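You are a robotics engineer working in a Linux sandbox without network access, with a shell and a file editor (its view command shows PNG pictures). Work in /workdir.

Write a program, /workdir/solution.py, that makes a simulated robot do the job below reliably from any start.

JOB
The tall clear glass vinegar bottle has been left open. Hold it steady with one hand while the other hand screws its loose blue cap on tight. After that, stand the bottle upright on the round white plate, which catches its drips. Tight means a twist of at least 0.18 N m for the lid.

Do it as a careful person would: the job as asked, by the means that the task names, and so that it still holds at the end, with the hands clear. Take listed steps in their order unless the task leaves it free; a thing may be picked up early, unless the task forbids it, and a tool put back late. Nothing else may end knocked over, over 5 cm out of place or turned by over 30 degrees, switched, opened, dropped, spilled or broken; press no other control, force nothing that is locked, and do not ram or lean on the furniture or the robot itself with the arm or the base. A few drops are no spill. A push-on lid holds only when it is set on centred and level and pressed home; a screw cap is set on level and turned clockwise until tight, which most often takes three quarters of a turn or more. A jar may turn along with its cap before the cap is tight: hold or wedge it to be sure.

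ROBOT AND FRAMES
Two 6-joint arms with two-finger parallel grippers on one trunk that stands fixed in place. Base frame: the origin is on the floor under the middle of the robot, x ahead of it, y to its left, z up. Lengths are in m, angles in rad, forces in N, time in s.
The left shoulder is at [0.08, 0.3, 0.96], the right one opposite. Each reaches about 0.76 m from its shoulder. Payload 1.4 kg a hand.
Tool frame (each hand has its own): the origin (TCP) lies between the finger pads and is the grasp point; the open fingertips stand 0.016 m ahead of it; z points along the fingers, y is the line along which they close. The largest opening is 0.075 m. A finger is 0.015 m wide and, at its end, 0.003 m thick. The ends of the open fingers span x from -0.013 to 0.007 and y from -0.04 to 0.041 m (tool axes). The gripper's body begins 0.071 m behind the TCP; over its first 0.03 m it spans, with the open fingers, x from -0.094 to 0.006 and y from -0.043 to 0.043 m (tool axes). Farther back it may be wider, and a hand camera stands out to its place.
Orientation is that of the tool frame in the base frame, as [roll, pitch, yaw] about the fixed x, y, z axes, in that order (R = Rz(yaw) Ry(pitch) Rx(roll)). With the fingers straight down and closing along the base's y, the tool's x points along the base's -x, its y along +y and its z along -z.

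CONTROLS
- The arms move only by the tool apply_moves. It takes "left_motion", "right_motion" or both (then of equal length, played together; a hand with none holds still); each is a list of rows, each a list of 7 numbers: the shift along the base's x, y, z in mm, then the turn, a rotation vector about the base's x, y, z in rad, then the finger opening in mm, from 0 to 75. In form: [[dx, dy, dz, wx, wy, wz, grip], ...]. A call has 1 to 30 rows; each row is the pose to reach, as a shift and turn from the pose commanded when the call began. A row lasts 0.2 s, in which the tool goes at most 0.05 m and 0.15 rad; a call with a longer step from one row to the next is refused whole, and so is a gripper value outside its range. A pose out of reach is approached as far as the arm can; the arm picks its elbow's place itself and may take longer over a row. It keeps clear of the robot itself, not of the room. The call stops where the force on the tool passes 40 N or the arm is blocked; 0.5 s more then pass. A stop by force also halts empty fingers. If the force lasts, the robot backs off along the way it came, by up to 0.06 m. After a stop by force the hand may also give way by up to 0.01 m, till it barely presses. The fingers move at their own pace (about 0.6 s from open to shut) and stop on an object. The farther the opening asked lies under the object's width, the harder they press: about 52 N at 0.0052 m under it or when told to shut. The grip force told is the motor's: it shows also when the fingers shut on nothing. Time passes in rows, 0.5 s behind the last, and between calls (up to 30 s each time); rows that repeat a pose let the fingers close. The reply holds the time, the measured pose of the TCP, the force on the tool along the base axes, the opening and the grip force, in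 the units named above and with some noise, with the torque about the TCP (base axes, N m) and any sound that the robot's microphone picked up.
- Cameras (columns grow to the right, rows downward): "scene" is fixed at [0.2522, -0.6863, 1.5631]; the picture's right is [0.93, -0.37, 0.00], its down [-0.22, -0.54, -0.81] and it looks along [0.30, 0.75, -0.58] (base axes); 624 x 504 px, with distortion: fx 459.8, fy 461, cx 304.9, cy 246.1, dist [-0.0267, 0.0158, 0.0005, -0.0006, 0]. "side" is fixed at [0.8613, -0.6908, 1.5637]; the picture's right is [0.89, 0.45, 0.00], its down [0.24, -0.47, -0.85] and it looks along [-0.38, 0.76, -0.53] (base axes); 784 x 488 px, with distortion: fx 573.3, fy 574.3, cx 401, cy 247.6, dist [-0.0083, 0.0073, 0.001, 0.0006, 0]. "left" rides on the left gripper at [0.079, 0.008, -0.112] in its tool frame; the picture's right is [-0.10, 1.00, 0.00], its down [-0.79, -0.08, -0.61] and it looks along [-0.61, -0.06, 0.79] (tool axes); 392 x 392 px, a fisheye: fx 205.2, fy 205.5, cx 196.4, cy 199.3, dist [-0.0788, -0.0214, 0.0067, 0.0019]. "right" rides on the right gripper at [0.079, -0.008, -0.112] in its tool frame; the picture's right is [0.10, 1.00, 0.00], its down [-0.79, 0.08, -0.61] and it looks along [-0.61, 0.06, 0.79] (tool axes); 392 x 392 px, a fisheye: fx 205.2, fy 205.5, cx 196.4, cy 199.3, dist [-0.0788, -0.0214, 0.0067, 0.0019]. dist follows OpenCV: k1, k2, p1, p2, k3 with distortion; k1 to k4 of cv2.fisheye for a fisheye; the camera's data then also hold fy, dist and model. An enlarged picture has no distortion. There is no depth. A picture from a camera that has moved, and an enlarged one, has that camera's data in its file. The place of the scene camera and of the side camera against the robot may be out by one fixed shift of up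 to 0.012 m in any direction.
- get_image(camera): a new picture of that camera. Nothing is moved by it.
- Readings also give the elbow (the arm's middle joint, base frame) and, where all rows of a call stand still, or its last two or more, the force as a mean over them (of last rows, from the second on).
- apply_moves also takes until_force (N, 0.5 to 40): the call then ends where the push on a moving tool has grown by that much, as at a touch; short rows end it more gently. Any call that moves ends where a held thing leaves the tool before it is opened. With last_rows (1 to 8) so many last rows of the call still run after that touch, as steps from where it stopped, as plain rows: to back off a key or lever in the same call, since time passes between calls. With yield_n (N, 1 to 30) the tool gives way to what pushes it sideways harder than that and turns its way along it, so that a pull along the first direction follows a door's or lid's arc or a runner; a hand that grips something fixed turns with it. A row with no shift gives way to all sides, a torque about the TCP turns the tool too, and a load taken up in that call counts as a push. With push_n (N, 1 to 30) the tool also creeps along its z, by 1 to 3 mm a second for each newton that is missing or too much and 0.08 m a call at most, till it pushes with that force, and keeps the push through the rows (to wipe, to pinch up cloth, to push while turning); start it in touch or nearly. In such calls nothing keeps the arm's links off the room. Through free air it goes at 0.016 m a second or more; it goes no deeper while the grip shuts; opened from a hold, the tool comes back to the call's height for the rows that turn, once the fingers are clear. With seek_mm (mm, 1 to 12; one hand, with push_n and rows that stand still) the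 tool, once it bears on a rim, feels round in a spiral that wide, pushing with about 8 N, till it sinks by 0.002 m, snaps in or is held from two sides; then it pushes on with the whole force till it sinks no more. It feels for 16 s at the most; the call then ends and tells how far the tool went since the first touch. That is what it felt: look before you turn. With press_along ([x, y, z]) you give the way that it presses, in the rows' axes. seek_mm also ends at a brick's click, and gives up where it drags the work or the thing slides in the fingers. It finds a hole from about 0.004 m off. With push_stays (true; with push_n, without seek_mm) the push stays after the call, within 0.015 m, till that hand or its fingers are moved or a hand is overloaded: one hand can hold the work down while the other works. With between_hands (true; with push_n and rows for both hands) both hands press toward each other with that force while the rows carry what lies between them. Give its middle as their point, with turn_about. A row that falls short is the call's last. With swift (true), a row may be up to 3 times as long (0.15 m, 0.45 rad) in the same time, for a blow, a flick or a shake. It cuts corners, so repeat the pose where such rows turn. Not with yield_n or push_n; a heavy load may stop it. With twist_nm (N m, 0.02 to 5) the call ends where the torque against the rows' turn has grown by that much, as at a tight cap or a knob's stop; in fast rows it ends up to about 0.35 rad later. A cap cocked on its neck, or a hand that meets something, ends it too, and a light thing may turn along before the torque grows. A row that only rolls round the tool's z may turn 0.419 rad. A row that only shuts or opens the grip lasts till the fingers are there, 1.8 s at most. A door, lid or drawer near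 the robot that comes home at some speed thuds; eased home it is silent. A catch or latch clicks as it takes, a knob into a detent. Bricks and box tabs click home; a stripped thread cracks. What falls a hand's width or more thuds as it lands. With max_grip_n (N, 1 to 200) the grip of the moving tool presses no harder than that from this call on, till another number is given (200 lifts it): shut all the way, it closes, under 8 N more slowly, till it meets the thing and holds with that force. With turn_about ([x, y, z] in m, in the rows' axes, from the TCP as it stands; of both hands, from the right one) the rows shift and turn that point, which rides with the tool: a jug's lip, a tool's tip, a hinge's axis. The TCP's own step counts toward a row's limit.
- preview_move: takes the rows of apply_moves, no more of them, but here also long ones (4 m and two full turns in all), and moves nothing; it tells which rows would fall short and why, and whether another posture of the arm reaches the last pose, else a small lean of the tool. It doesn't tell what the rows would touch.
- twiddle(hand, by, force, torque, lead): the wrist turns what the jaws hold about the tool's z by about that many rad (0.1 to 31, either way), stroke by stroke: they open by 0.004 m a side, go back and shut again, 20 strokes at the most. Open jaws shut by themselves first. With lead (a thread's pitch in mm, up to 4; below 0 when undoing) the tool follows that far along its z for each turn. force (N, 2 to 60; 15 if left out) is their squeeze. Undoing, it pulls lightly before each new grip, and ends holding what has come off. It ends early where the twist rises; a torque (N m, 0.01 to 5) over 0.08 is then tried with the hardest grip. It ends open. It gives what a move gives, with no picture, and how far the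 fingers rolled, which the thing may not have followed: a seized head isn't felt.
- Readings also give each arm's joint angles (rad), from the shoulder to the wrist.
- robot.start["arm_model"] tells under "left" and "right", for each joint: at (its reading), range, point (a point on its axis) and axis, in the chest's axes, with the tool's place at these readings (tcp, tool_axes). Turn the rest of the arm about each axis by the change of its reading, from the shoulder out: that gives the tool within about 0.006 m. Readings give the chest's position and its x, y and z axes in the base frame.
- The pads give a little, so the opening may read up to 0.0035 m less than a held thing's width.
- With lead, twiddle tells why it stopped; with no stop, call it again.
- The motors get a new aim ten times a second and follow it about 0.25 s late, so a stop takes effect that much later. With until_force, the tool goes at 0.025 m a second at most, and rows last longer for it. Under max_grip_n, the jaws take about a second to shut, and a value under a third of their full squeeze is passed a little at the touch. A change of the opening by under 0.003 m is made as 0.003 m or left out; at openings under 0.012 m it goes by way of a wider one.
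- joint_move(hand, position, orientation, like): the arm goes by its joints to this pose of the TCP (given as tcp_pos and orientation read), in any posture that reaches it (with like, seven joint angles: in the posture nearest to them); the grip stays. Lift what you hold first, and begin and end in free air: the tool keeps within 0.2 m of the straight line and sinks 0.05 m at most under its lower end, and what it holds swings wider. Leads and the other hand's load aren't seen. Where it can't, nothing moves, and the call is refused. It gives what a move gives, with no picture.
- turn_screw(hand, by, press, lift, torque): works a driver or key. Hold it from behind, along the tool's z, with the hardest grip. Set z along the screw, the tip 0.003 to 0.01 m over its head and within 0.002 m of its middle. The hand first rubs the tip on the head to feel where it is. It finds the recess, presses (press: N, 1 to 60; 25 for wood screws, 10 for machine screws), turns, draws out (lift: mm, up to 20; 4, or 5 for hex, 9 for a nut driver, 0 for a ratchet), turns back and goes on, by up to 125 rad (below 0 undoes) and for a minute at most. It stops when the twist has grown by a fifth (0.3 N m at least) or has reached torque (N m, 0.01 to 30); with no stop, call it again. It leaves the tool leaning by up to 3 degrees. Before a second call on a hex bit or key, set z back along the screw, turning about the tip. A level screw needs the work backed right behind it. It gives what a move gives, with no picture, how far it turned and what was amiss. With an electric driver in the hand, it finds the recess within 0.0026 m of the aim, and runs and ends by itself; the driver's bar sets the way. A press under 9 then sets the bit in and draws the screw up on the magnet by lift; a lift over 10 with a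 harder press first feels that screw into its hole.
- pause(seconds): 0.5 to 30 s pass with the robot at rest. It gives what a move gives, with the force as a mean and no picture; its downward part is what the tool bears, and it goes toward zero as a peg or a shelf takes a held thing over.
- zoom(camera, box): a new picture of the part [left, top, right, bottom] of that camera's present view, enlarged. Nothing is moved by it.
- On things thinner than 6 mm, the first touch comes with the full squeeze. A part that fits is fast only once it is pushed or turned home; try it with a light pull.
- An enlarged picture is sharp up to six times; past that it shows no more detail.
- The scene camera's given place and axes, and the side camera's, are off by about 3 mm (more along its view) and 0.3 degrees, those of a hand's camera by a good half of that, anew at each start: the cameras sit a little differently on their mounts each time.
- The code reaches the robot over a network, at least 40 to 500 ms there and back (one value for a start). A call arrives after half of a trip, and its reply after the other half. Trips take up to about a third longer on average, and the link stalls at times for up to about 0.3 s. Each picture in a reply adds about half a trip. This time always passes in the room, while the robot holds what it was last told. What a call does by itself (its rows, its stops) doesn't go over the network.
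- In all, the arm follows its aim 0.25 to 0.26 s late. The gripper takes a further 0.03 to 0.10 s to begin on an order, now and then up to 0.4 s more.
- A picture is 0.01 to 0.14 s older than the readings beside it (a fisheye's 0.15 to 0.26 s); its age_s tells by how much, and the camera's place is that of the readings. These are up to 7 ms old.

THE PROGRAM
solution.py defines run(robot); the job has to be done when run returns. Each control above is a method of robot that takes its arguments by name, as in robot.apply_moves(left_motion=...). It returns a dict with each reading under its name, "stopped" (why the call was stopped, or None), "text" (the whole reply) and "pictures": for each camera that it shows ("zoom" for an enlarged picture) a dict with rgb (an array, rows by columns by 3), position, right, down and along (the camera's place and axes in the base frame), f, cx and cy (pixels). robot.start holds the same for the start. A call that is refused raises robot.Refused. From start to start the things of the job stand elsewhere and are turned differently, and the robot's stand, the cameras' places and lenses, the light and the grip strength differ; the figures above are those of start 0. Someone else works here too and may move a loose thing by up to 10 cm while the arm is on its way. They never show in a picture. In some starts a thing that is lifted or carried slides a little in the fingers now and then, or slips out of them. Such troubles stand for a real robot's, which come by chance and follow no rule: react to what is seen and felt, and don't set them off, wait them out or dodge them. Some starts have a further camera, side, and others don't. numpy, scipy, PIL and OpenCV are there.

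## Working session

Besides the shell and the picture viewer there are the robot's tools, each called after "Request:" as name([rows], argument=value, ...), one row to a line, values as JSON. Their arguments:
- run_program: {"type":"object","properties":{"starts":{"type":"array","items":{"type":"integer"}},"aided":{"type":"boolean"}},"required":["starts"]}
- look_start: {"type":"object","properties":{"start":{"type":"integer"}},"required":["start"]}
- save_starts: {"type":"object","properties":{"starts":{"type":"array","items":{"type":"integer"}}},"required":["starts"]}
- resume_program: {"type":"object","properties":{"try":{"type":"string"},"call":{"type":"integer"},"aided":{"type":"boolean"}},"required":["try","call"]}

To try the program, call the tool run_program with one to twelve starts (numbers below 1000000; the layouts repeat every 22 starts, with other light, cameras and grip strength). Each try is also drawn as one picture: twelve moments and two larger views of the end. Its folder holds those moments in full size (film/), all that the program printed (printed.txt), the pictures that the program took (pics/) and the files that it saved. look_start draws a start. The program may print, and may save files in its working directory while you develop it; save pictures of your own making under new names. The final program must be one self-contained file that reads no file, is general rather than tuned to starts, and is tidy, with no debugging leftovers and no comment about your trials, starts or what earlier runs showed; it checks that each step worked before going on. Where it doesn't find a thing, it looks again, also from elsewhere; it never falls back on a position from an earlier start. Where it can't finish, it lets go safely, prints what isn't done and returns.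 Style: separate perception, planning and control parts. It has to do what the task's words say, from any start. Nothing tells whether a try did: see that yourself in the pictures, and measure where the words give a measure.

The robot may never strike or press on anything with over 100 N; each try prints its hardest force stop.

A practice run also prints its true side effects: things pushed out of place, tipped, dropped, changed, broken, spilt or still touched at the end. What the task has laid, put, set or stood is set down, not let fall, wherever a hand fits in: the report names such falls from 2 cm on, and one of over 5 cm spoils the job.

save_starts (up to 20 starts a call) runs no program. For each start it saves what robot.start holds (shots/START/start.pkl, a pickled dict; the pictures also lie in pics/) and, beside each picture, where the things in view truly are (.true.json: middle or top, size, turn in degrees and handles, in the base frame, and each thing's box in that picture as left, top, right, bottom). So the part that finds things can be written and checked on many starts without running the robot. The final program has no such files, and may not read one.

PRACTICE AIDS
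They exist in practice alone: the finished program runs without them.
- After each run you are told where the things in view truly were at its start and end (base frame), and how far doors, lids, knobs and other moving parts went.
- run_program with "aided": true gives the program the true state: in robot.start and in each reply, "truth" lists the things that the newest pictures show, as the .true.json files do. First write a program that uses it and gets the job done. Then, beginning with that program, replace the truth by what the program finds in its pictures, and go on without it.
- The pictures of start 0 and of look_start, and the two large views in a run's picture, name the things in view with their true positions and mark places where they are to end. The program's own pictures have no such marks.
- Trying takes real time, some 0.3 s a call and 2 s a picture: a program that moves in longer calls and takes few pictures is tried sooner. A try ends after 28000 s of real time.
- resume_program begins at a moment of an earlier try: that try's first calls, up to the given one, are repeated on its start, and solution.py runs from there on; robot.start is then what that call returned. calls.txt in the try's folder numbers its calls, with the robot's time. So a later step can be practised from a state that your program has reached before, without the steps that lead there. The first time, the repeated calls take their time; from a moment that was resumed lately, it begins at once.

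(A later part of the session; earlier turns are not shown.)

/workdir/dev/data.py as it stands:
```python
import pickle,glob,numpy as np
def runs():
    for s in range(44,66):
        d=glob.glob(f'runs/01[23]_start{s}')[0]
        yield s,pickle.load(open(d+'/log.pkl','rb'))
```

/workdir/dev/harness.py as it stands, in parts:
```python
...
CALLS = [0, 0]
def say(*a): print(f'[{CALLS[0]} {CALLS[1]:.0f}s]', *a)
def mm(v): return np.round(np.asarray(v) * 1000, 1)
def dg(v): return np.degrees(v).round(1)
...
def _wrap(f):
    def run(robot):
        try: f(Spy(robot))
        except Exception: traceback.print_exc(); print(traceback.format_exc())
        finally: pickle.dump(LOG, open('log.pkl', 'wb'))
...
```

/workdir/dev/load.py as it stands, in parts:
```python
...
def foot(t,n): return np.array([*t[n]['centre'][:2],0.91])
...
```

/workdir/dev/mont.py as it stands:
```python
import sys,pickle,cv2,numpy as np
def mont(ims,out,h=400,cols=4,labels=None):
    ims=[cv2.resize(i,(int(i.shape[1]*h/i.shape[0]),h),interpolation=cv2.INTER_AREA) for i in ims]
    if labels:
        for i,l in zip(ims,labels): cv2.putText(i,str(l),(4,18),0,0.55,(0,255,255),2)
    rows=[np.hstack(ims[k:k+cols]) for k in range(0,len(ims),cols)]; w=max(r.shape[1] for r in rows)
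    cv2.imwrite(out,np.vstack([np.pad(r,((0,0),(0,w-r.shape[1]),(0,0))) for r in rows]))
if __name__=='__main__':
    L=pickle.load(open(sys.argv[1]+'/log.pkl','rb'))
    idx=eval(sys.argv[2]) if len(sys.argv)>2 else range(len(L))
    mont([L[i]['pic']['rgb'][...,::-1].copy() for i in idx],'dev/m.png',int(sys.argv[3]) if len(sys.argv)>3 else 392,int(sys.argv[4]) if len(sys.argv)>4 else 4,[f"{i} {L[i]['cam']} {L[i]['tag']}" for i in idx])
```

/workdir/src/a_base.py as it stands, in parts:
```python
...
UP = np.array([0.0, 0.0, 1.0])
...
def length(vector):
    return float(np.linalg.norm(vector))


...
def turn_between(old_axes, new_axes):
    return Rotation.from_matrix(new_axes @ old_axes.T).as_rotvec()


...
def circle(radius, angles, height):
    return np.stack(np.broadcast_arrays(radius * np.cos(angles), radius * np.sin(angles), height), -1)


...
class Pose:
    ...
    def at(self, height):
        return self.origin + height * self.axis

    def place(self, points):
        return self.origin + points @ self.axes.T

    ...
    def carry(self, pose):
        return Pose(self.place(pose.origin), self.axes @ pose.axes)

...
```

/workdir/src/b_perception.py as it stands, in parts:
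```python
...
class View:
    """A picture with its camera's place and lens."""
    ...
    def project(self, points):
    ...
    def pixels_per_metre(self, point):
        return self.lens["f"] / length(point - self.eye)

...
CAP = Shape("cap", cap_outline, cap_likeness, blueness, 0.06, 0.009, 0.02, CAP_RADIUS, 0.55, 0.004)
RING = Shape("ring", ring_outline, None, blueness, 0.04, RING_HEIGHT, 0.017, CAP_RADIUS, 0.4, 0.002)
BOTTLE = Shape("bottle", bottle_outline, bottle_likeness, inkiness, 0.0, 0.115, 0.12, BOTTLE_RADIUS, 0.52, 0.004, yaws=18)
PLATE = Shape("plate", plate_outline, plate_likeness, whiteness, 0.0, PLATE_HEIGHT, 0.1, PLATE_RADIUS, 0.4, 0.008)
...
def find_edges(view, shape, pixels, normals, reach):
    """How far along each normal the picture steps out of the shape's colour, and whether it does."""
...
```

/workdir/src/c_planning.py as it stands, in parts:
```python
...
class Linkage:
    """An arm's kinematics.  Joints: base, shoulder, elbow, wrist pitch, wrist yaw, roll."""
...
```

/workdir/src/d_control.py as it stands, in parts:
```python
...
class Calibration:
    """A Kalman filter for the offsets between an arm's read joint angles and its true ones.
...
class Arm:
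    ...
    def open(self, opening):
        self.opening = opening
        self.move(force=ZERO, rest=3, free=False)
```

Request:
run_program(starts=[44,45,52,48], aided=true)

```text
start 44: the program ran to its end; ended at 67 s after 63 calls; force stops 0; side effects: none; picture: runs/014_start44/film.png
truly, at the start (base frame, m): vinegar bottle middle [0.607, -0.009, 1.026], turned -33.0 degrees; side plate middle [0.63, 0.262, 0.92], turned 33.0 degrees; lid middle [0.64, -0.18, 0.919], turned -90.0 degrees
truly, at the end (base frame, m): vinegar bottle middle [0.607, -0.009, 1.026], turned -33.0 degrees; side plate middle [0.63, 0.262, 0.92], turned 33.0 degrees; lid middle [0.64, -0.18, 0.919], turned -90.0 degrees; dish brush middle [0.825, 0.02, 0.93], turned -86.0 degrees; sink plug middle [0.84, -0.2, 0.924], turned -90.0 degrees; right hot plate heat dial middle [0.958, -0.01, 0.953], turned to 210.0 degrees (shut 210.0, open 0.0); dish cloth middle [0.887, 0.255, 0.916], its own corners [[0.832, 0.154, 0.913], [0.836, 0.154, 0.919], [0.838, 0.354, 0.919], [0.834, 0.354, 0.913]], 52% lying open; left hot plate heat dial middle [0.958, 0.22, 0.953], turned to 210.0 degrees (shut 210.0, open 0.0)
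truly, parts that move: right hot plate heat dial turns from 210 (shut) to 0 (open) degrees: 210 at the start, 210 to 210 on the way, 210 at the end; left hot plate heat dial turns from 210 (shut) to 0 (open) degrees: 210 at the start, 210 to 210 on the way, 210 at the end
1.1 0.3 0. ] [-0.6  0.2] offsets [-0.1  1.2  0.9 -0.7  2.3 -1.3] foot [ 0.6373 -0.1764  0.8944]
[37 30s] find right cap [ 0.6403 -0.1775  0.895 ] lean [-1.4 -1.2] q 1.00 off [ 3.  -1.2  0.6] err [  0.3   2.5 -15. ]
[37 30s]    learn misfit [ 2.8 -1.3  0.6] [-1.4 -1.2] offsets [-0.1  1.2  1.  -0.5  2.6 -1.3] foot [ 0.6372 -0.1762  0.8939]
[40 36s] find right bottle [ 0.6011 -0.005   0.896 ] lean [3.1 0.9] q 0.85 off [-22.7 -42.    2.1] err [ -5.9   4.  -14. ]
[40 36s]    learn misfit [-16.5 -40.3   1.9] [3.1 0.9] offsets [ 0.3  1.4  0.9 -1.7  3.4 -1.7] foot [0.6077 0.0075 0.8971]
[42 38s] find right bottle [0.6104 0.0151 0.9026] lean [-0.4 -1.6] q 0.78 off [2.7 7.6 5.5] err [ 3.4 24.1 -7.4]
[42 38s]    learn misfit [1.8 4.4 5.5] [-0.4 -1.6] offsets [ 0.2  1.6  1.  -1.4  3.5 -2.1] foot [0.6082 0.0089 0.8968]
[44 41s] find right bottle [0.599  0.0025 0.8955] lean [3.3 1.3] q 0.85 off [-9.2 -6.5 -1.2] err [ -8.   11.5 -14.5]
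[44 41s]    learn misfit [-2.6 -3.9 -1.4] [3.3 1.3] offsets [ 0.2  1.6  1.  -2.4  3.7 -2. ] foot [0.6083 0.0089 0.8988]
[47 45s] ring 20 0.77
[47 45s]    learn misfit [ 2.5 -7.5 -1.9] [-0.7 -0.8] offsets [ 0.6  1.6  1.  -2.8  3.5 -1.5] foot [0.6093 0.0059 0.8977]
[49 47s] ring 45 0.83
[49 47s]    learn misfit [ 0.5 -1.8  0.6] [-1.1 -1.2] offsets [ 0.7  1.6  1.1 -2.6  3.5 -1.4] foot [0.609  0.0051 0.8976]
[51 49s] ring 62 0.81
[51 49s]    learn misfit [ 0.4 -2.  -1.1] [-1.1 -1.3] offsets [ 0.8  1.4  1.2 -2.5  3.3 -1.4] foot [0.6084 0.004  0.8976]
[53 52s] ring 20 0.85
[53 52s]    learn misfit [-2.6  3.8  0.2] [-0.7 -1.3] offsets [ 0.6  1.3  1.2 -2.3  2.7 -1.8] foot [0.6073 0.0035 0.8981]
[55 55s] ring 62 0.84
[55 55s]    learn misfit [ 3.1 -2.9 -0.8] [-1.2 -0.7] offsets [ 0.7  1.   1.2 -1.9  3.2 -1.5] foot [0.6064 0.0028 0.8985]
[59 63s] find left bottle [0.5934 0.0102 0.9196] lean [ 3.2 -1.3] q 0.68 off [-31.6 -15.1  41.2] err [-13.6  19.2   9.6]
[59 63s]    learn misfit [-25.2 -17.7  41. ] [ 3.2 -1.3] offsets [ 1.   1.   0.8 -2.6  1.6 -2.3] foot [0.6082 0.0158 0.9018]
[61 65s] find left bottle [0.6162 0.0042 0.9157] lean [ 0.6 -0.3] q 0.68 off [  8.  -11.6  13.9] err [ 9.2 13.2  5.7]
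[61 65s]    learn misfit [  9.2 -12.2  13.9] [ 0.6 -0.3] offsets [ 1.2  1.3  1.  -2.8  0.8 -2. ] foot [0.6107 0.0092 0.906 ]
[63 67s] find left bottle [ 0.612  -0.0025  0.9132] lean [0.5 1. ] q 0.74 off [  1.2 -11.7   7.2] err [5.  6.5 3.2]
[63 67s]    learn misfit [ 2.3 -9.7  7.2] [0.5 1. ] offsets [ 1.4  1.5  1.1 -2.8  0.4 -1.5] foot [0.6113 0.0046 0.9072]

start 45: the program ran to its end; ended at 58 s after 59 calls; force stops 0; side effects: none; picture: runs/014_start45/film.png
truly, at the start (base frame, m): vinegar bottle middle [0.685, -0.051, 1.026], turned 15.0 degrees; side plate middle [0.689, 0.167, 0.92], turned 27.0 degrees; lid middle [0.69, -0.18, 0.919], turned -90.0 degrees
truly, at the end (base frame, m): vinegar bottle middle [0.685, -0.051, 1.026], turned 15.0 degrees; side plate middle [0.689, 0.167, 0.92], turned 27.0 degrees; lid middle [0.69, -0.18, 0.919], turned -90.0 degrees; dish brush middle [0.875, 0.02, 0.93], turned -86.0 degrees; sink plug middle [0.89, -0.2, 0.924], turned -90.0 degrees; right hot plate heat dial middle [1.008, -0.01, 0.953], turned to 210.0 degrees (shut 210.0, open 0.0); dish cloth middle [0.937, 0.255, 0.916], its own corners [[0.882, 0.154, 0.913], [0.886, 0.154, 0.919], [0.888, 0.354, 0.919], [0.884, 0.354, 0.913]], 52% lying open; sponge middle [1.02, -0.215, 0.926]; left hot plate heat dial middle [1.008, 0.22, 0.953], turned to 210.0 degrees (shut 210.0, open 0.0)
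truly, parts that move: right hot plate heat dial turns from 210 (shut) to 0 (open) degrees: 210 at the start, 210 to 210 on the way, 210 at the end; left hot plate heat dial turns from 210 (shut) to 0 (open) degrees: 210 at the start, 210 to 210 on the way, 210 at the end
 3.9] [-1.7 -0.1] offsets [-0.4  0.7  0.4  3.9  0.1 -2. ] foot [ 0.6702 -0.1851  0.906 ]
[35 24s] find right cap [ 0.6702 -0.1834  0.9052] lean [-1.  -0.2] q 1.00 off [ 0.   1.7 -0.8] err [-19.8  -3.4  -4.8]
[35 24s]    learn misfit [-0.1  1.7 -0.8] [-1.  -0.2] offsets [-0.4  0.7  0.4  4.   0.1 -2.3] foot [ 0.6698 -0.1851  0.9055]
[37 27s] find right cap [ 0.6744 -0.1871  0.9025] lean [-2.4 -1.8] q 1.00 off [ 4.6 -2.1 -3. ] err [-15.6  -7.1  -7.5]
[37 27s]    learn misfit [ 4.2 -2.4 -3. ] [-2.4 -1.8] offsets [-0.4  0.7  0.5  3.9  0.7 -2.2] foot [ 0.6701 -0.1841  0.9043]
[40 32s] find right bottle [ 0.6647 -0.0559  0.9042] lean [2.4 0.5] q 0.91 off [-22.8  -1.8  -0.1] err [-20.3  -4.9  -5.8]
[40 32s]    learn misfit [-17.9  -0.7  -0.2] [2.4 0.5] offsets [-0.5  0.8  0.5  2.9  0.6 -2.4] foot [ 0.674  -0.0557  0.9072]
[42 34s] find right bottle [ 0.6735 -0.0618  0.906 ] lean [1.1 1.8] q 0.90 off [-0.5 -6.2 -1.2] err [-11.5 -10.8  -4. ]
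[42 34s]    learn misfit [ 1.7 -2.6 -1.3] [1.1 1.8] offsets [-0.5  0.7  0.5  2.5  1.  -2.3] foot [ 0.6742 -0.0558  0.9082]
[44 37s] find right bottle [ 0.6683 -0.0532  0.9131] lean [ 1.4 -0.7] q 0.89 off [-5.9  2.6  4.8] err [-16.7  -2.2   3.1]
[44 37s]    learn misfit [-3.1  1.3  4.8] [ 1.4 -0.7] offsets [-0.5  0.8  0.6  2.4  1.2 -2.8] foot [ 0.673  -0.0554  0.9094]
[47 41s] ring 20 0.7
[47 41s]    learn misfit [-2.2 -1.  -1.6] [-0.3 -1.3] offsets [-0.5  0.8  0.8  2.   1.4 -2.9] foot [ 0.6717 -0.0557  0.9079]
[49 43s] ring 45 0.73
[49 43s]    learn misfit [ 4.  -1.7  1.9] [-1.3 -1.4] offsets [-0.6  0.7  0.7  2.8  2.5 -2.6] foot [ 0.6708 -0.0549  0.9089]
[51 45s] ring 20 0.81
[51 45s]    learn misfit [-3.5  4.1 -1.4] [-0.1 -1.4] offsets [-0.7  0.6  0.6  2.8  2.1 -2.9] foot [ 0.6692 -0.0547  0.9096]
[55 54s] find left bottle [ 0.6865 -0.0672  0.9624] lean [-5.7  1.8] q 0.67 off [ -1.  -13.1  64. ] err [  1.5 -16.2  52.4]
[55 54s]    learn misfit [-12.5  -9.6  63.4] [-5.7  1.8] offsets [ 0.2  0.7  0.5  5.4  1.4 -1.1] foot [ 0.679  -0.0542  0.909 ]
[57 56s] find left bottle [ 0.674  -0.0503  0.9118] lean [ 0.  -0.3] q 0.79 off [-5.   3.8  2.8] err [-11.    0.7   1.8]
[57 56s]    learn misfit [-5.   3.2  2.8] [ 0.  -0.3] offsets [ 0.1  0.8  0.6  5.1  2.2 -1.3] foot [ 0.6782 -0.0511  0.9103]
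[59 58s] find left bottle [ 0.6712 -0.0506  0.9135] lean [ 0.7 -0.6] q 0.77 off [-7.   0.4  3.2] err [-13.8   0.4   3.5]
[59 58s]    learn misfit [-5.7 -0.7  3.2] [ 0.7 -0.6] offsets [ 0.2  1.   0.6  4.7  1.5 -1.3] foot [ 0.6744 -0.0526  0.9121]

start 52: the program ran to its end; ended at 66 s after 64 calls; force stops 0; side effects: none; picture: runs/014_start52/film.png
truly, at the start (base frame, m): vinegar bottle middle [0.621, -0.055, 1.026], turned 164.0 degrees; side plate middle [0.619, 0.154, 0.92], turned -23.0 degrees; lid middle [0.64, -0.13, 0.919], turned -90.0 degrees; pan cupboard door middle [0.565, 0.129, 0.51], turned to 0.0 degrees (shut 0.0, open 108.0)
truly, at the end (base frame, m): vinegar bottle middle [0.62, -0.055, 1.027], turned 162.0 degrees; side plate middle [0.619, 0.154, 0.92], turned -23.0 degrees; lid middle [0.64, -0.13, 0.919], turned -90.0 degrees; dish brush middle [0.825, 0.07, 0.93], turned -86.0 degrees; sink plug middle [0.84, -0.15, 0.924], turned -90.0 degrees; right hot plate heat dial middle [0.958, 0.04, 0.953], turned to 210.0 degrees (shut 210.0, open 0.0); sponge middle [0.97, -0.165, 0.926]
truly, parts that move: pan cupboard door turns from 0 (shut) to 108 (open) degrees: 0 at the start, 0 to 0 on the way, 0 at the end; right hot plate heat dial turns from 210 (shut) to 0 (open) degrees: 210 at the start, 210 to 210 on the way, 210 at the end
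.5  0.2] offsets [ 0.   0.3  0.2  0.5 -0.6 -0.7] foot [ 0.6377 -0.1313  0.9049]
[38 30s] find right cap [ 0.6414 -0.1326  0.9026] lean [-1.8 -1.1] q 1.00 off [ 3.7 -1.3 -2.3] err [ 1.4 -2.6 -7.4]
[38 30s]    learn misfit [ 3.4 -1.5 -2.3] [-1.8 -1.1] offsets [-0.   0.3  0.3  0.5 -0.3 -0.5] foot [ 0.6381 -0.1306  0.9039]
[41 35s] find right bottle [ 0.6245 -0.0511  0.9052] lean [ 1.2 -0.1] q 0.71 off [ 5.7 -5.2  1.3] err [ 4.5  3.9 -4.8]
[41 35s]    learn misfit [ 8.  -5.3  1.3] [ 1.2 -0.1] offsets [ 0.1  0.2  0.3  0.3  0.2 -0.9] foot [ 0.6248 -0.0483  0.9054]
[43 37s] find right bottle [ 0.6213 -0.0496  0.9067] lean [ 0.2 -0. ] q 0.81 off [-3.5 -1.3  1.4] err [ 1.3  5.4 -3.3]
[43 37s]    learn misfit [-3.1 -1.3  1.4] [ 0.2 -0. ] offsets [ 0.2  0.2  0.4  0.1 -0.2 -1. ] foot [ 0.6244 -0.0495  0.9056]
[45 40s] find right bottle [ 0.6247 -0.0493  0.9028] lean [-0.8 -1. ] q 0.67 off [ 0.3  0.1 -2.8] err [ 4.7  5.7 -7.2]
[45 40s]    learn misfit [-1.2 -1.8 -2.8] [-0.8 -1. ] offsets [ 0.1  0.3  0.3  0.3  0.2 -1.3] foot [ 0.6235 -0.0494  0.9042]
[48 44s] ring 20 0.88
[48 44s]    learn misfit [-3.2 -6.   0.1] [2.2 1.7] offsets [ 0.3  0.7  0.6 -0.9  0.3 -1. ] foot [ 0.6226 -0.0516  0.9017]
[50 46s] ring 45 0.91
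[50 46s]    learn misfit [-0.8 -2.  -0.2] [1.4 1.8] offsets [ 0.4  0.7  0.7 -1.2 -0.2 -1. ] foot [ 0.6228 -0.0528  0.9019]
[52 48s] ring 62 0.9
[52 48s]    learn misfit [ 0.1 -1.1 -0.4] [0.6 1.9] offsets [ 0.4  0.7  0.7 -1.2 -0.3 -0.9] foot [ 0.6227 -0.0532  0.9021]
[54 51s] ring 20 0.87
[54 51s]    learn misfit [-2.1  3.5  1.5] [1.5 1. ] offsets [ 0.3  0.6  0.8 -1.  -0.9 -1.1] foot [ 0.6217 -0.0535  0.9031]
[56 54s] ring 62 0.89
[56 54s]    learn misfit [ 2.4 -2.6 -1. ] [0.6 2. ] offsets [ 0.4  0.4  0.7 -0.8 -0.4 -0.9] foot [ 0.6211 -0.0539  0.9039]
[60 62s] find left bottle [ 0.6443 -0.0628  0.9176] lean [-0.2 -3. ] q 0.91 off [23.1 -7.5 14.5] err [24.3 -7.8  7.6]
[60 62s]    learn misfit [ 22.8 -13.5  14.3] [-0.2 -3. ] offsets [ 0.2 -0.1  0.2 -7.6  0.  -3.4] foot [ 0.6395 -0.0639  0.9116]
[62 64s] find left bottle [ 0.6467 -0.0524  0.9163] lean [-1.1 -2. ] q 0.84 off [ 7.1 11.5  4.8] err [26.7  2.6  6.3]
[62 64s]    learn misfit [5.  7.5 4.7] [-1.1 -2. ] offsets [-0.  -0.   0.4 -7.8  0.4 -4.4] foot [ 0.6421 -0.0604  0.9135]
[64 66s] find left bottle [ 0.6457 -0.0582  0.9146] lean [ 0.  -0.6] q 0.81 off [3.5 2.2 1.1] err [25.7 -3.2  4.6]
[64 66s]    learn misfit [3.6 0.9 1.1] [ 0.  -0.6] offsets [-0.1  0.   0.4 -8.   0.7 -4.6] foot [ 0.6446 -0.0599  0.9142]

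start 48: the program ran to its end; ended at 88 s after 66 calls; force stops 0; side effects: none; picture: runs/014_start48/film.png
truly, at the start (base frame, m): vinegar bottle middle [0.613, -0.085, 1.026], turned 76.0 degrees; side plate middle [0.631, 0.21, 0.92], turned 40.0 degrees; lid middle [0.64, -0.23, 0.919], turned -90.0 degrees; sink plug middle [0.84, -0.25, 0.924], turned -90.0 degrees
truly, at the end (base frame, m): vinegar bottle middle [0.613, -0.085, 1.026], turned 76.0 degrees; side plate middle [0.631, 0.21, 0.92], turned 40.0 degrees; lid middle [0.64, -0.23, 0.919], turned -90.0 degrees; dish brush middle [0.825, -0.03, 0.93], turned -86.0 degrees; sink plug middle [0.84, -0.25, 0.924], turned -90.0 degrees; right hot plate heat dial middle [0.958, -0.06, 0.953], turned to 210.0 degrees (shut 210.0, open 0.0); dish cloth middle [0.887, 0.205, 0.916], its own corners [[0.832, 0.104, 0.913], [0.836, 0.104, 0.919], [0.838, 0.304, 0.919], [0.834, 0.304, 0.913]], 52% lying open; left hot plate heat dial middle [0.958, 0.17, 0.953], turned to 210.0 degrees (shut 210.0, open 0.0)
truly, parts that move: right hot plate heat dial turns from 210 (shut) to 0 (open) degrees: 210 at the start, 210 to 210 on the way, 210 at the end; left hot plate heat dial turns from 210 (shut) to 0 (open) degrees: 210 at the start, 210 to 210 on the way, 210 at the end
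0.1  0.3 -0.1] [-0.8  0.1] offsets [-0.2  0.7  0.3  1.8 -0.3 -1. ] foot [ 0.6324 -0.2344  0.9031]
[40 44s] find right cap [ 0.6366 -0.2352  0.9011] lean [-1.8 -1.4] q 1.00 off [ 4.2 -0.8 -2. ] err [-3.4 -5.2 -8.9]
[40 44s]    learn misfit [ 3.9 -1.  -2. ] [-1.8 -1.4] offsets [-0.2  0.7  0.4  1.8  0.1 -1. ] foot [ 0.6329 -0.2335  0.9023]
[43 49s] find right bottle [ 0.612  -0.0833  0.9041] lean [ 1.7 -0.3] q 0.67 off [0.1 4.5 1.8] err [-1.   1.7 -5.9]
[43 49s]    learn misfit [3.5 4.  1.7] [ 1.7 -0.3] offsets [-0.3  0.6  0.5  1.4  0.4 -1.5] foot [ 0.6151 -0.0843  0.9042]
[45 52s] find right bottle [ 0.6093 -0.0904  0.9049] lean [1.5 1.6] q 0.88 off [-5.8 -6.   0.6] err [-3.7 -5.4 -5.1]
[45 52s]    learn misfit [-2.8 -2.8  0.5] [1.5 1.6] offsets [-0.3  0.6  0.6  0.9  0.4 -1.5] foot [ 0.6143 -0.0855  0.9054]
[47 56s] find right bottle [ 0.6145 -0.0852  0.9094] lean [ 0.6 -0.1] q 0.81 off [0.1 0.3 4. ] err [ 1.5 -0.2 -0.6]
[47 56s]    learn misfit [1.3 0.1 4. ] [ 0.6 -0.1] offsets [-0.2  0.6  0.7  0.9  0.4 -1.6] foot [ 0.6146 -0.0855  0.9062]
[50 60s] ring 20 0.88
[50 60s]    learn misfit [-4.7 -4.1 -1.9] [2.  0.4] offsets [-0.2  0.9  0.9 -0.3  0.8 -1.5] foot [ 0.6125 -0.0868  0.9036]
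[52 63s] ring 45 0.9
[52 63s]    learn misfit [ 0.5 -0.9 -0.2] [1.1 0.6] offsets [-0.2  0.8  0.9 -0.3  0.9 -1.5] foot [ 0.6124 -0.0869  0.9039]
[54 66s] ring 62 0.89
[54 66s]    learn misfit [ 1.  -0.2 -0.5] [0.5 0.8] offsets [-0.2  0.8  0.9 -0.2  1.1 -1.4] foot [ 0.6121 -0.0867  0.9043]
[56 69s] ring 20 0.9
[56 69s]    learn misfit [-2.3  3.4  1.5] [1.4 0.1] offsets [-0.3  0.7  0.9 -0.   0.6 -1.7] foot [ 0.611  -0.0869  0.9051]
[58 73s] ring 62 0.89
[58 73s]    learn misfit [ 2.8 -2.3 -1.4] [0.5 0.9] offsets [-0.2  0.5  0.9  0.3  1.2 -1.5] foot [ 0.6102 -0.0872  0.9058]
[62 82s] find left bottle [ 0.6159 -0.081   0.9101] lean [0.1 0. ] q 0.78 off [ 1.9  2.6 16.8] err [2.9 4.  0.1]
[62 82s]    learn misfit [ 2.1  2.7 16.8] [0.1 0. ] offsets [-0.2  0.4  0.4  3.9  0.7  4.1] foot [ 0.6143 -0.0831  0.9001]
[64 85s] find left bottle [ 0.6144 -0.0865  0.9037] lean [ 1.3 -0.6] q 0.67 off [ 0.1 -3.3  3.6] err [ 1.4 -1.5 -6.3]
[64 85s]    learn misfit [ 2.7 -4.5  3.6] [ 1.3 -0.6] offsets [-0.1  0.6  0.4  3.4  0.2  4.3] foot [ 0.6154 -0.0865  0.9028]
[66 87s] find left bottle [ 0.6094 -0.0866  0.9076] lean [ 1.  -0.8] q 0.74 off [-5.9 -0.1  4.8] err [-3.6 -1.6 -2.4]
[66 87s]    learn misfit [-4.  -1.6  4.8] [ 1.  -0.8] offsets [-0.   0.8  0.5  2.8 -0.1  4.3] foot [ 0.6136 -0.0879  0.9053]
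```

```bash
cd /workdir; python3 - <<'E'
p='dev/harness.py'; s=open(p).read()
s=s.replace("def say(*a): print(f'[{CALLS[0]} {CALLS[1]:.0f}s]', *a)","def say(*a):\n    with open('log.txt', 'a') as f: print(f'[{CALLS[0]} {CALLS[1]:.0f}s]', *a, file=f)")
s=s.replace("except Exception: traceback.print_exc(); print(traceback.format_exc())","except Exception: say(traceback.format_exc()); print('CRASH', traceback.format_exc()[-300:])")
open(p,'w').write(s)
E
for s in 44 45 52; do head -19 runs/014_start$s/printed.txt | cut -c1-150 | sed 's/lean.*q/q/; s/off \[[^]]*\]//'; echo; done
```

```text
[1 0s] find scene bottle [0.6238 0.0371 0.869 ] q 0.86  err [ 16.8  46.1 -41. ]
[3 0s] find scene plate [0.625  0.2443 0.9217] q 0.63  err [ -5.  -17.7  11.7]
[5 0s] find scene cap [ 0.637  -0.1891  0.9174] q 1.00  err [-3.  -9.1  7.4]
[6 0s] edge scene 0.5360000000000003 0.522
[7 0s] find side bottle [0.6114 0.0121 0.891 ] q 0.74  err [  4.4  21.1 -19. ]
[9 0s] find side plate [0.6231 0.2532 0.9176] q 0.61  err [-6.9 -8.8  7.6]
[11 0s] find side cap [ 0.634  -0.1808  0.911 ] q 0.95  err [-6.  -0.8  1. ]
[12 0s] edge side 0.5260000000000002 0.522
[18 14s] find left bottle [ 0.6059 -0.0081  0.9164] q 0.87  err [-1.1  0.9  6.4]
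[18 14s]    learn misfit [-15.2 -51.6  47.2] [ 1.3 -3.2] offsets [ 0.4  0.1  0.3 -1.3  1.6 -2.7] foot [0.625  0.0253 0.8784]
[20 14s] find right bottle [ 0.6158 -0.0199  0.9081] q 0.94  err [  8.8 -10.9  -1.9]
[20 14s]    learn misfit [ -2.3 -52.1  38.9] [2.8 2.4] offsets [ 0.2  0.2  0.3 -1.3  3.1 -0.4] foot [0.6197 0.0275 0.8788]
[22 14s] find right cap [ 0.6453 -0.164   0.9207] q 1.00  err [ 5.3 16.  10.7]
[22 14s]    learn misfit [ 8.2 24.9 41.9] [-1.  -1.5] offsets [ 0.1  0.2  0.5 -0.8  2.  -0.4] foot [ 0.6396 -0.1825  0.8841]
[24 14s] edge right 0.5640000000000003 left 0.6120000000000003
[27 20s] find right cap [ 0.6388 -0.1731  0.908 ] q 0.93  err [-1.2  6.9 -2. ]
[27 20s]    learn misfit [-1.   9.2 23.9] [-1.  -1.6] offsets [-0.2  1.   0.8 -0.7  2.6 -1. ] foot [ 0.6366 -0.1758  0.8934]
[30 22s] find right cap [ 0.6382 -0.1769  0.8985] q 0.88  err [ -1.8   3.1 -11.5]
[30 22s]    learn misfit [ 1.6 -1.4  5.1] [ 0.2 -1.8] offsets [-0.1  1.2  0.9 -0.9  2.3 -1. ] foot [ 0.6381 -0.1768  0.8949]

[1 0s] find scene bottle [ 0.6875 -0.0541  0.8984] q 0.70  err [  2.5  -3.1 -11.6]
[3 0s] find scene plate [0.6839 0.1504 0.9126] q 1.00  err [ -5.1 -16.6   2.6]
[5 0s] find scene cap [ 0.6883 -0.1906  0.9086] q 1.00  err [ -1.7 -10.6  -1.4]
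[6 0s] edge scene 0.5760000000000003 0.572
[7 0s] find side bottle [ 0.6714 -0.0547  0.8954] q 0.66  err [-13.6  -3.7 -14.6]
[8 0s] find side plate [0.6865 0.1597 0.9167] q 0.88  err [-2.5 -7.3  6.7]
[11 0s] find side cap [ 0.6875 -0.1847  0.9132] q 1.00  err [-2.5 -4.7  3.2]
[12 0s] edge side 0.5640000000000003 0.572
[17 13s] find left bottle NONE
[22 13s] find right bottle NONE
[24 13s] find right cap [ 0.6979 -0.1994  0.9438] q 1.00  err [  7.9 -19.4  33.8]
[24 13s]    learn misfit [ 9.  -8.8 45.3] [-4.1 -0.4] offsets [ 0.1  0.2  0.2  3.3 -0.4 -0.6] foot [ 0.6847 -0.1931  0.9012]
[26 13s] edge right 0.5860000000000003 left 0.6540000000000004
[29 19s] find right cap [ 0.6735 -0.1813  0.9146] q 0.90  err [-16.5  -1.3   4.6]
[29 19s]    learn misfit [-11.5  11.6  13.4] [-1.5 -1.3] offsets [-0.2  0.7  0.4  3.5 -0.5 -1.4] foot [ 0.6738 -0.1873  0.9059]
[31 20s] find right cap [ 0.6722 -0.1878  0.9065] q 0.90  err [-17.8  -7.8  -3.5]
[31 20s]    learn misfit [-1.6 -0.5  0.6] [0.4 0.3] offsets [-0.2  0.7  0.4  3.3 -0.5 -1.4] foot [ 0.6732 -0.1874  0.9064]
[33 23s] find right cap [ 0.6712 -0.1827  0.9102] q 0.93  err [-18.8  -2.7   0.2]
[33 23s]    learn misfit [-2.2  4.7  3.9] [-1.7 -0.1] offsets [-0.4  0.7  0.4  3.9  0.1 -2. ] foot [ 0.6702 -0.1851  0.906 ]

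[1 0s] find scene bottle [ 0.6188 -0.0459  0.9016] q 0.68  err [-2.2  9.1 -8.4]
[2 0s] find scene plate [0.6197 0.151  0.9159] q 0.73  err [ 0.7 -3.   5.9]
[4 0s] find scene cap [ 0.6409 -0.1301  0.9132] q 1.00  err [ 0.9 -0.1  3.2]
[5 0s] edge scene 0.5200000000000002 0.522
[7 0s] find side bottle [ 0.6326 -0.0422  0.9037] q 0.66  err [11.6 12.8 -6.3]
[9 0s] find side plate [0.6189 0.1533 0.9165] q 1.00  err [-0.1 -0.7  6.5]
[11 0s] find side cap [ 0.642  -0.1272  0.9136] q 1.00  err [2.  2.8 3.6]
[12 0s] edge side 0.5380000000000003 0.522
[18 15s] find left bottle [ 0.5813 -0.0862  0.8691] q 0.67  err [-39.7 -31.2 -40.9]
[18 15s]    learn misfit [-22.  -41.8 -33.6] [ 7.7 -0.7] offsets [ 0.2 -0.2 -0.2 -6.8 -0.7 -1.5] foot [ 0.6212 -0.0553  0.9031]
[23 15s] find right bottle NONE
[25 15s] find right cap [ 0.6389 -0.1271  0.9106] q 1.00  err [-1.1  2.9  0.6]
[25 15s]    learn misfit [-2.   2.8  9. ] [-0.2 -1. ] offsets [ 0.   0.   0.   0.3 -0.5 -0.5] foot [ 0.6397 -0.1306  0.9025]
[27 15s] edge right 0.5320000000000003 left 0.5400000000000003
[30 21s] find right cap [ 0.6387 -0.1297  0.9091] q 0.91  err [-1.3  0.3 -0.9]
[30 21s]    learn misfit [-1.1  0.9  6.6] [-0.5 -0.3] offsets [-0.   0.2  0.1  0.4 -0.4 -0.5] foot [ 0.6375 -0.1301  0.9047]
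[32 23s] find right cap [ 0.6383 -0.132   0.9058] q 0.89  err [-1.7 -2.  -4.2]
[32 23s]    learn misfit [ 0.8 -2.   1.2] [ 0.2 -1.1] offsets [ 0.   0.3  0.2  0.4 -0.7 -0.6] foot [ 0.6383 -0.1319  0.9049]
[34 25s] find right cap [ 0.6375 -0.1299  0.9061] q 0.97  err [-2.5  0.1 -3.9]
```

```bash
cd /workdir; cat > dev/t3.py <<'E'
from load import *
from scipy.optimize import least_squares
lk=Linkage(np.array([.06,-.3,.96]))
D=[]
for s in(44,45,52,48):
    L=pickle.load(open(f'runs/014_start{s}/log.pkl','rb')); prev=None; rows=[]; sg=np.zeros(6)
    for l in L:
        if l['cam']!='right': continue
        if prev is not None: sg=np.where(np.abs(l['joints']-prev)>0.01,np.sign(l['joints']-prev),sg)
        prev=l['joints']
        if 'learn' in l:
            q,o,ax,h,n,ln=l['learn']; kind={0.009:0,0.115:1,0.215:2}[h]
            rows.append((q,Pose(o,ax),h,n,ln,kind,foot(l['truth'],'lid' if kind==0 else 'vinegar bottle'),sg.copy(),l['mount'][0]))
    D.append(rows)
def res(x,use,show=False):
    g=x[:20]*use; out=[]
    for i,rows in enumerate(D):
        d=x[20+9*i:26+9*i]; m=x[26+9*i:29+9*i]
        for q,T,h,n,ln,kind,F,sg,eye in rows:
            P=T.at(h); P=eye+(P-eye)*(1+g[kind])+m
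            grav=np.array([0,g[9]*np.sin(q[1])+g[10]*np.sin(q[1]+q[2]),g[11]*np.sin(q[1]+q[2]),g[12]*np.sin(q[1:4].sum())*np.cos(q[4]),g[13]*np.cos(q[1:4].sum())*np.sin(q[4]),0])
            tool=lk.tool(q+d-g[3:9]*sg+grav)[0]; e=tool.place(P)-F-h*UP; a=(tool.axes@T.axis)[:2]
            out+=[*(e/n),*(a/ln)]
            if show: print(i,kind,(e*1000).round(1),np.degrees(a).round(1),sg[[0,4]])
        out+=[*(d/Calibration.SPREAD),*(m/0.002)]
    return np.r_[out,x[:20]/0.05]
for name,idx in(('offsets',[]),('scale',[0,1,2]),('backlash',range(3,9)),('scale+grav',[0,1,2,*range(9,14)]),('scale+backlash',range(9)),('all',range(14))):
    use=np.zeros(20); use[list(idx)]=1
    r=least_squares(res,np.zeros(20+36),args=(use,),loss='soft_l1',max_nfev=12); print(name,round(r.cost,1),(r.x[:3]*100).round(1),np.degrees(r.x[3:14]).round(2))
print(np.degrees(r.x[20:].reshape(4,9)[:,:6]).round(1),r.x[20:].reshape(4,9)[:,6:]*1000)
D=D[:1]+D[3:]; res(np.r_[r.x[:29],r.x[47:]],use,True)
E
python3 dev/t3.py
```

```text
offsets 79.0 [0. 0. 0.] [0. 0. 0. 0. 0. 0. 0. 0. 0. 0. 0.]
scale 76.1 [ 0.2 -0.4  0.4] [ 0. -0.  0.  0. -0.  0.  0. -0. -0. -0. -0.]
backlash 56.1 [0. 0. 0.] [ 0.04 -0.01 -0.11 -0.11 -0.2   0.14 -0.   -0.    0.    0.   -0.  ]
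scale+grav 49.1 [ 0.7 -1.5  1.9] [-0.   -0.   -0.   -0.   -0.    0.   -0.01  0.4  -0.28  0.7  -1.51]
scale+backlash 47.6 [ 0.3 -1.4  1.2] [ 0.04  0.01 -0.09 -0.11 -0.22  0.14 -0.    0.   -0.   -0.    0.  ]
all 46.3 [ 0.2 -1.4  1.2] [ 0.05 -0.   -0.08 -0.09 -0.19  0.17 -0.14  0.56  0.02  0.42 -0.3 ]
[[-0.2 -0.4 -0.   0.   0.7 -0.6]
 [-0.7  1.2  0.1  0.4  0.5 -1.2]
 [ 0.2 -0.5  0.  -0.2 -0.6 -0.7]
 [-0.2  0.3  0.1  0.   0.3 -0.9]] [[ 0.0681  3.4167 -0.9114]
 [-0.7567  0.7407  7.0398]
 [-0.3829 -0.4626 -0.4613]
 [-0.8517  0.2069  0.512 ]]
0 1 [ 2.9 -3.9 -2.8] [3.1 2.4] [0. 0.]
0 0 [ 0.7 -3.2 -3.9] [ 0.5 -0.2] [0. 0.]
0 0 [-1.1 -1.1 -0.8] [-0.9 -0.3] [ 1. -1.]
0 0 [-1.3  0.3 -0.2] [-0.4 -1.3] [-1.  1.]
0 0 [-1.2  0.6  0. ] [-1.3 -0.1] [ 1. -1.]
0 0 [ 0.2  0.7 -1.1] [-1.8 -0.4] [ 1. -1.]
0 0 [ 1.9  1.6 -2.2] [-2.  -1.9] [-1.  1.]
0 1 [-0.1 -1.2  0.9] [ 2.3 -0. ] [ 1. -1.]
0 1 [6.3 8.3 3.9] [ 0.2 -1.9] [-1.  1.]
0 1 [-1.4 -2.2  0.3] [ 2.9 -0.4] [ 1. -1.]
0 2 [-0.2 -0.1 -0. ] [-0.1 -1.7] [-1.  1.]
0 2 [0.3 0.5 0.6] [-0.  -1.4] [-1.  1.]
0 2 [ 0.2 -0.1  0.3] [-0.1 -1.3] [-1.  1.]
0 2 [-0.2  0.  -0.5] [-0.3 -1.4] [ 1. -1.]
0 2 [ 0.4 -0.1 -0.1] [ 0.  -1.1] [-1.  1.]
1 0 [ 3.5 -3.7  1.6] [-0.6 -0.3] [0. 0.]
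1 0 [ 1.  -0.9  0.2] [-1.3 -0.5] [ 1. -1.]
1 0 [-0.7 -1.3 -0.6] [-1.2 -1.1] [1. 1.]
1 0 [-0.8 -0.9  0.3] [-1.7 -0. ] [ 1. -1.]
1 0 [-0.  -0.2  0.3] [-2.3 -0.6] [ 1. -1.]
1 0 [1.6 0.1 0.2] [-3.3 -1.7] [-1.  1.]
1 1 [3.2 0.8 3.1] [ 0.3 -0.5] [ 1. -1.]
1 1 [-0.2 -1.8  1.1] [0.8 1.3] [-1.  1.]
1 1 [2.4 0.2 4.7] [ 0.1 -0.8] [ 1. -1.]
1 2 [-0.1 -0.5 -0.2] [ 1.4 -0.3] [-1.  1.]
1 2 [-0.1  0.1 -0.1] [1.4 0. ] [-1.  1.]
1 2 [-0.   0.3 -0.2] [0.8 0.4] [-1.  1.]
1 2 [-0.4  0.3  0.4] [ 1.3 -0.2] [ 1. -1.]
1 2 [-0.1  0.  -0.4] [0.9 0.4] [-1.  1.]
```

```bash
cd /workdir; cat > dev/t0.py <<'E'
from load import *
for s in(44,48):
    L=pickle.load(open(f'runs/014_start{s}/log.pkl','rb'))
    for l in L:
        if l['cam']!='right' or 'learn' not in l: continue
        lk=Linkage(np.array([.06,-.3,.96])); T=lk.tool(l['joints'])[0].carry(Pose(*l['mount'])); v=View(l['pic'],l['gains'])
        print(l['n'],((v.eye-T.origin)*1000).round(1),np.degrees(turn_between(T.axes,v.pose.axes)).round(2),end=' | ')
    print()
# size calibration with fixed cameras: depth error along the line of sight, relative to the cap's
for s in(44,45,52,48):
    L=pickle.load(open(f'runs/014_start{s}/log.pkl','rb'))
    for l in L:
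        if l['cam'] in('scene','side') and l['fits']:
            n,o,ax,q=max(l['fits'],key=lambda f:f[3]); v=View(l['pic'],l['gains']); T=foot(l['truth'],dict(cap='lid',bottle='vinegar bottle',plate='side plate')[n])
            print(s,l['cam'],n,round(q,2),f"{100*(length(o-v.eye)/length(T-v.eye)-1):.1f}%",round(v.pixels_per_metre(T)),end=' | ')
    print()
E
python3 dev/t0.py
cat > dev/show.py <<'E'
from load import *
SH={s.name:s for s in(CAP,RING,BOTTLE,PLATE)}
def best_fits(l):
    b={}
    for n,o,ax,q in l['fits']:
        if n not in b or q>=b[n][1]: b[n]=(Pose(o,ax),q)
    return b
def draw(l,crop=True):
    v=View(l['pic'],l['gains'],Pose(*l['pose'])); S=2; im=cv2.resize(v.lens['rgb'][...,::-1],None,fx=S,fy=S,interpolation=cv2.INTER_CUBIC); U=[]
    for n,(pose,q) in best_fits(l).items():
        P,N=SH[n].outline(v,pose); uv=v.project(P); off,ok=find_edges(v,SH[n],uv,N,2); U.append(uv)
        for u,o,k in zip(uv,off,ok): cv2.circle(im,tuple(int(x) for x in np.clip(np.round((u+.5)*S-.5),-9,9999)),2,(0,255,0) if k and abs(o)<1 else (0,0,255),-1)
    if crop and U:
        uv=np.concatenate(U); c=(uv.min(0)+uv.max(0))/2*S; h=min(int(np.ptp(uv,axis=0).max()*S*.65)+10,600); im=cv2.getRectSubPix(im,(2*h,2*h),(float(c[0]),float(c[1])))
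    return im[::-1,::-1].copy() if l['cam'] in('left','right') else im
if __name__=='__main__':
    ims=[];lab=[]; h=int(sys.argv[1]); cols=int(sys.argv[2])
    for a in sys.argv[3:]:
        d,ns=a.split(':'); L=pickle.load(open(glob.glob(f'runs/{d}')[0]+'/log.pkl','rb'))
        for n in ns.split(','):
            for l in L:
                if l['n']==int(n.strip('f')): ims.append(draw(l,'f' not in n)); lab.append(f"{d[-4:]} {n}")
    mont(ims,'dev/m.png',h,cols,lab)
E
python3 dev/show.py 400 4 014_start44:1,3,7,9 014_start52:1,2,7,18
```

```text
20 [0.1 0.6 1. ] [-0.05 -0.04 -0.01] | 22 [0.1 0.6 1. ] [-0.05 -0.04 -0.01] | 27 [1.  1.2 1.5] [ 0.   -0.08  0.04] | 30 [-0.2  0.4  0.8] [-0.01  0.03  0.06] | 33 [ 0.1 -0.2  1. ] [-0.06  0.04  0.01] | 35 [ 0.1 -0.   1.4] [-0.04  0.01  0.13] | 37 [-0.5  0.5  1.4] [-0.04  0.01 -0.04] | 40 [-0.4  0.6  1.6] [-0.06  0.03  0.01] | 42 [-1.   0.7  1.4] [-0.03  0.03 -0.06] | 44 [-0.1  0.3  1.8] [-0.05 -0.    0.05] | 47 [-0.4  0.6  1.3] [-0.07 -0.01 -0.02] | 49 [-0.6  0.4  1.3] [-0.06  0.06 -0.03] | 51 [-0.9  0.5  1.6] [-0.04  0.03 -0.03] | 53 [-0.4  0.7  1.6] [-0.04  0.03 -0.01] | 55 [-1.   0.6  1.6] [-0.03 -0.01  0.04] | 
26 [ 0.6 -0.2 -0.8] [-0.18  0.07 -0.08] | 31 [ 0.5 -0.2  0. ] [-0.14  0.02  0.01] | 34 [ 0.5 -0.2  0. ] [-0.17  0.09 -0.  ] | 36 [ 0.9  0.2 -0. ] [-0.11  0.13 -0.1 ] | 38 [ 1.2  0.3 -0.2] [-0.09  0.08 -0.12] | 40 [ 0.8 -0.  -0.1] [-0.21  0.08 -0.08] | 43 [ 0.7  0.2 -0.1] [-0.2  -0.03 -0.02] | 45 [ 0.2  0.2 -0.1] [-0.24 -0.09 -0.18] | 47 [ 0.6 -0.1 -0.3] [-0.15  0.09 -0.07] | 50 [ 0.8  0.5 -0.1] [-0.18  0.07 -0.12] | 52 [ 0.8  0.2 -0.1] [-0.22 -0.05 -0.02] | 54 [ 0.6 -0.3 -0.2] [-0.21 -0.09 -0.12] | 56 [ 0.9  0.5 -0.1] [-0.18 -0.02 -0.15] | 58 [0.5 0.1 0. ] [-0.17 -0.15 -0.09] | 
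44 scene bottle 0.86 3.6% 542 | 44 scene plate 0.63 -1.1% 1897 | 44 scene cap 1.0 -0.7% 2401 | 44 side bottle 0.74 2.8% 642 | 44 side plate 0.61 -1.1% 1812 | 44 side cap 0.95 -0.3% 4177 | 
45 scene bottle 0.7 0.8% 464 | 45 scene plate 1.0 -1.1% 2005 | 45 scene cap 1.0 -0.3% 2919 | 45 side bottle 0.66 1.9% 605 | 45 side plate 0.88 -0.6% 589 | 45 side cap 0.22 39.8% 3604 | 45 side cap 1.0 -0.1% 3604 | 
52 scene bottle 0.68 1.3% 681 | 52 scene plate 0.73 -0.6% 599 | 52 scene cap 1.0 -0.3% 4257 | 52 side bottle 0.66 1.6% 467 | 52 side bottle 0.59 0.8% 1952 | 52 side plate 1.0 -0.4% 2208 | 52 side cap 1.0 -0.0% 2872 | 
48 scene bottle 0.64 1.3% 626 | 48 scene plate 0.76 -1.0% 2036 | 48 scene cap 0.96 -0.4% 3931 | 48 side bottle 0.7 1.4% 1814 | 48 side plate 0.79 -0.8% 2179 | 48 side cap 1.0 -0.5% 2602 | 
```

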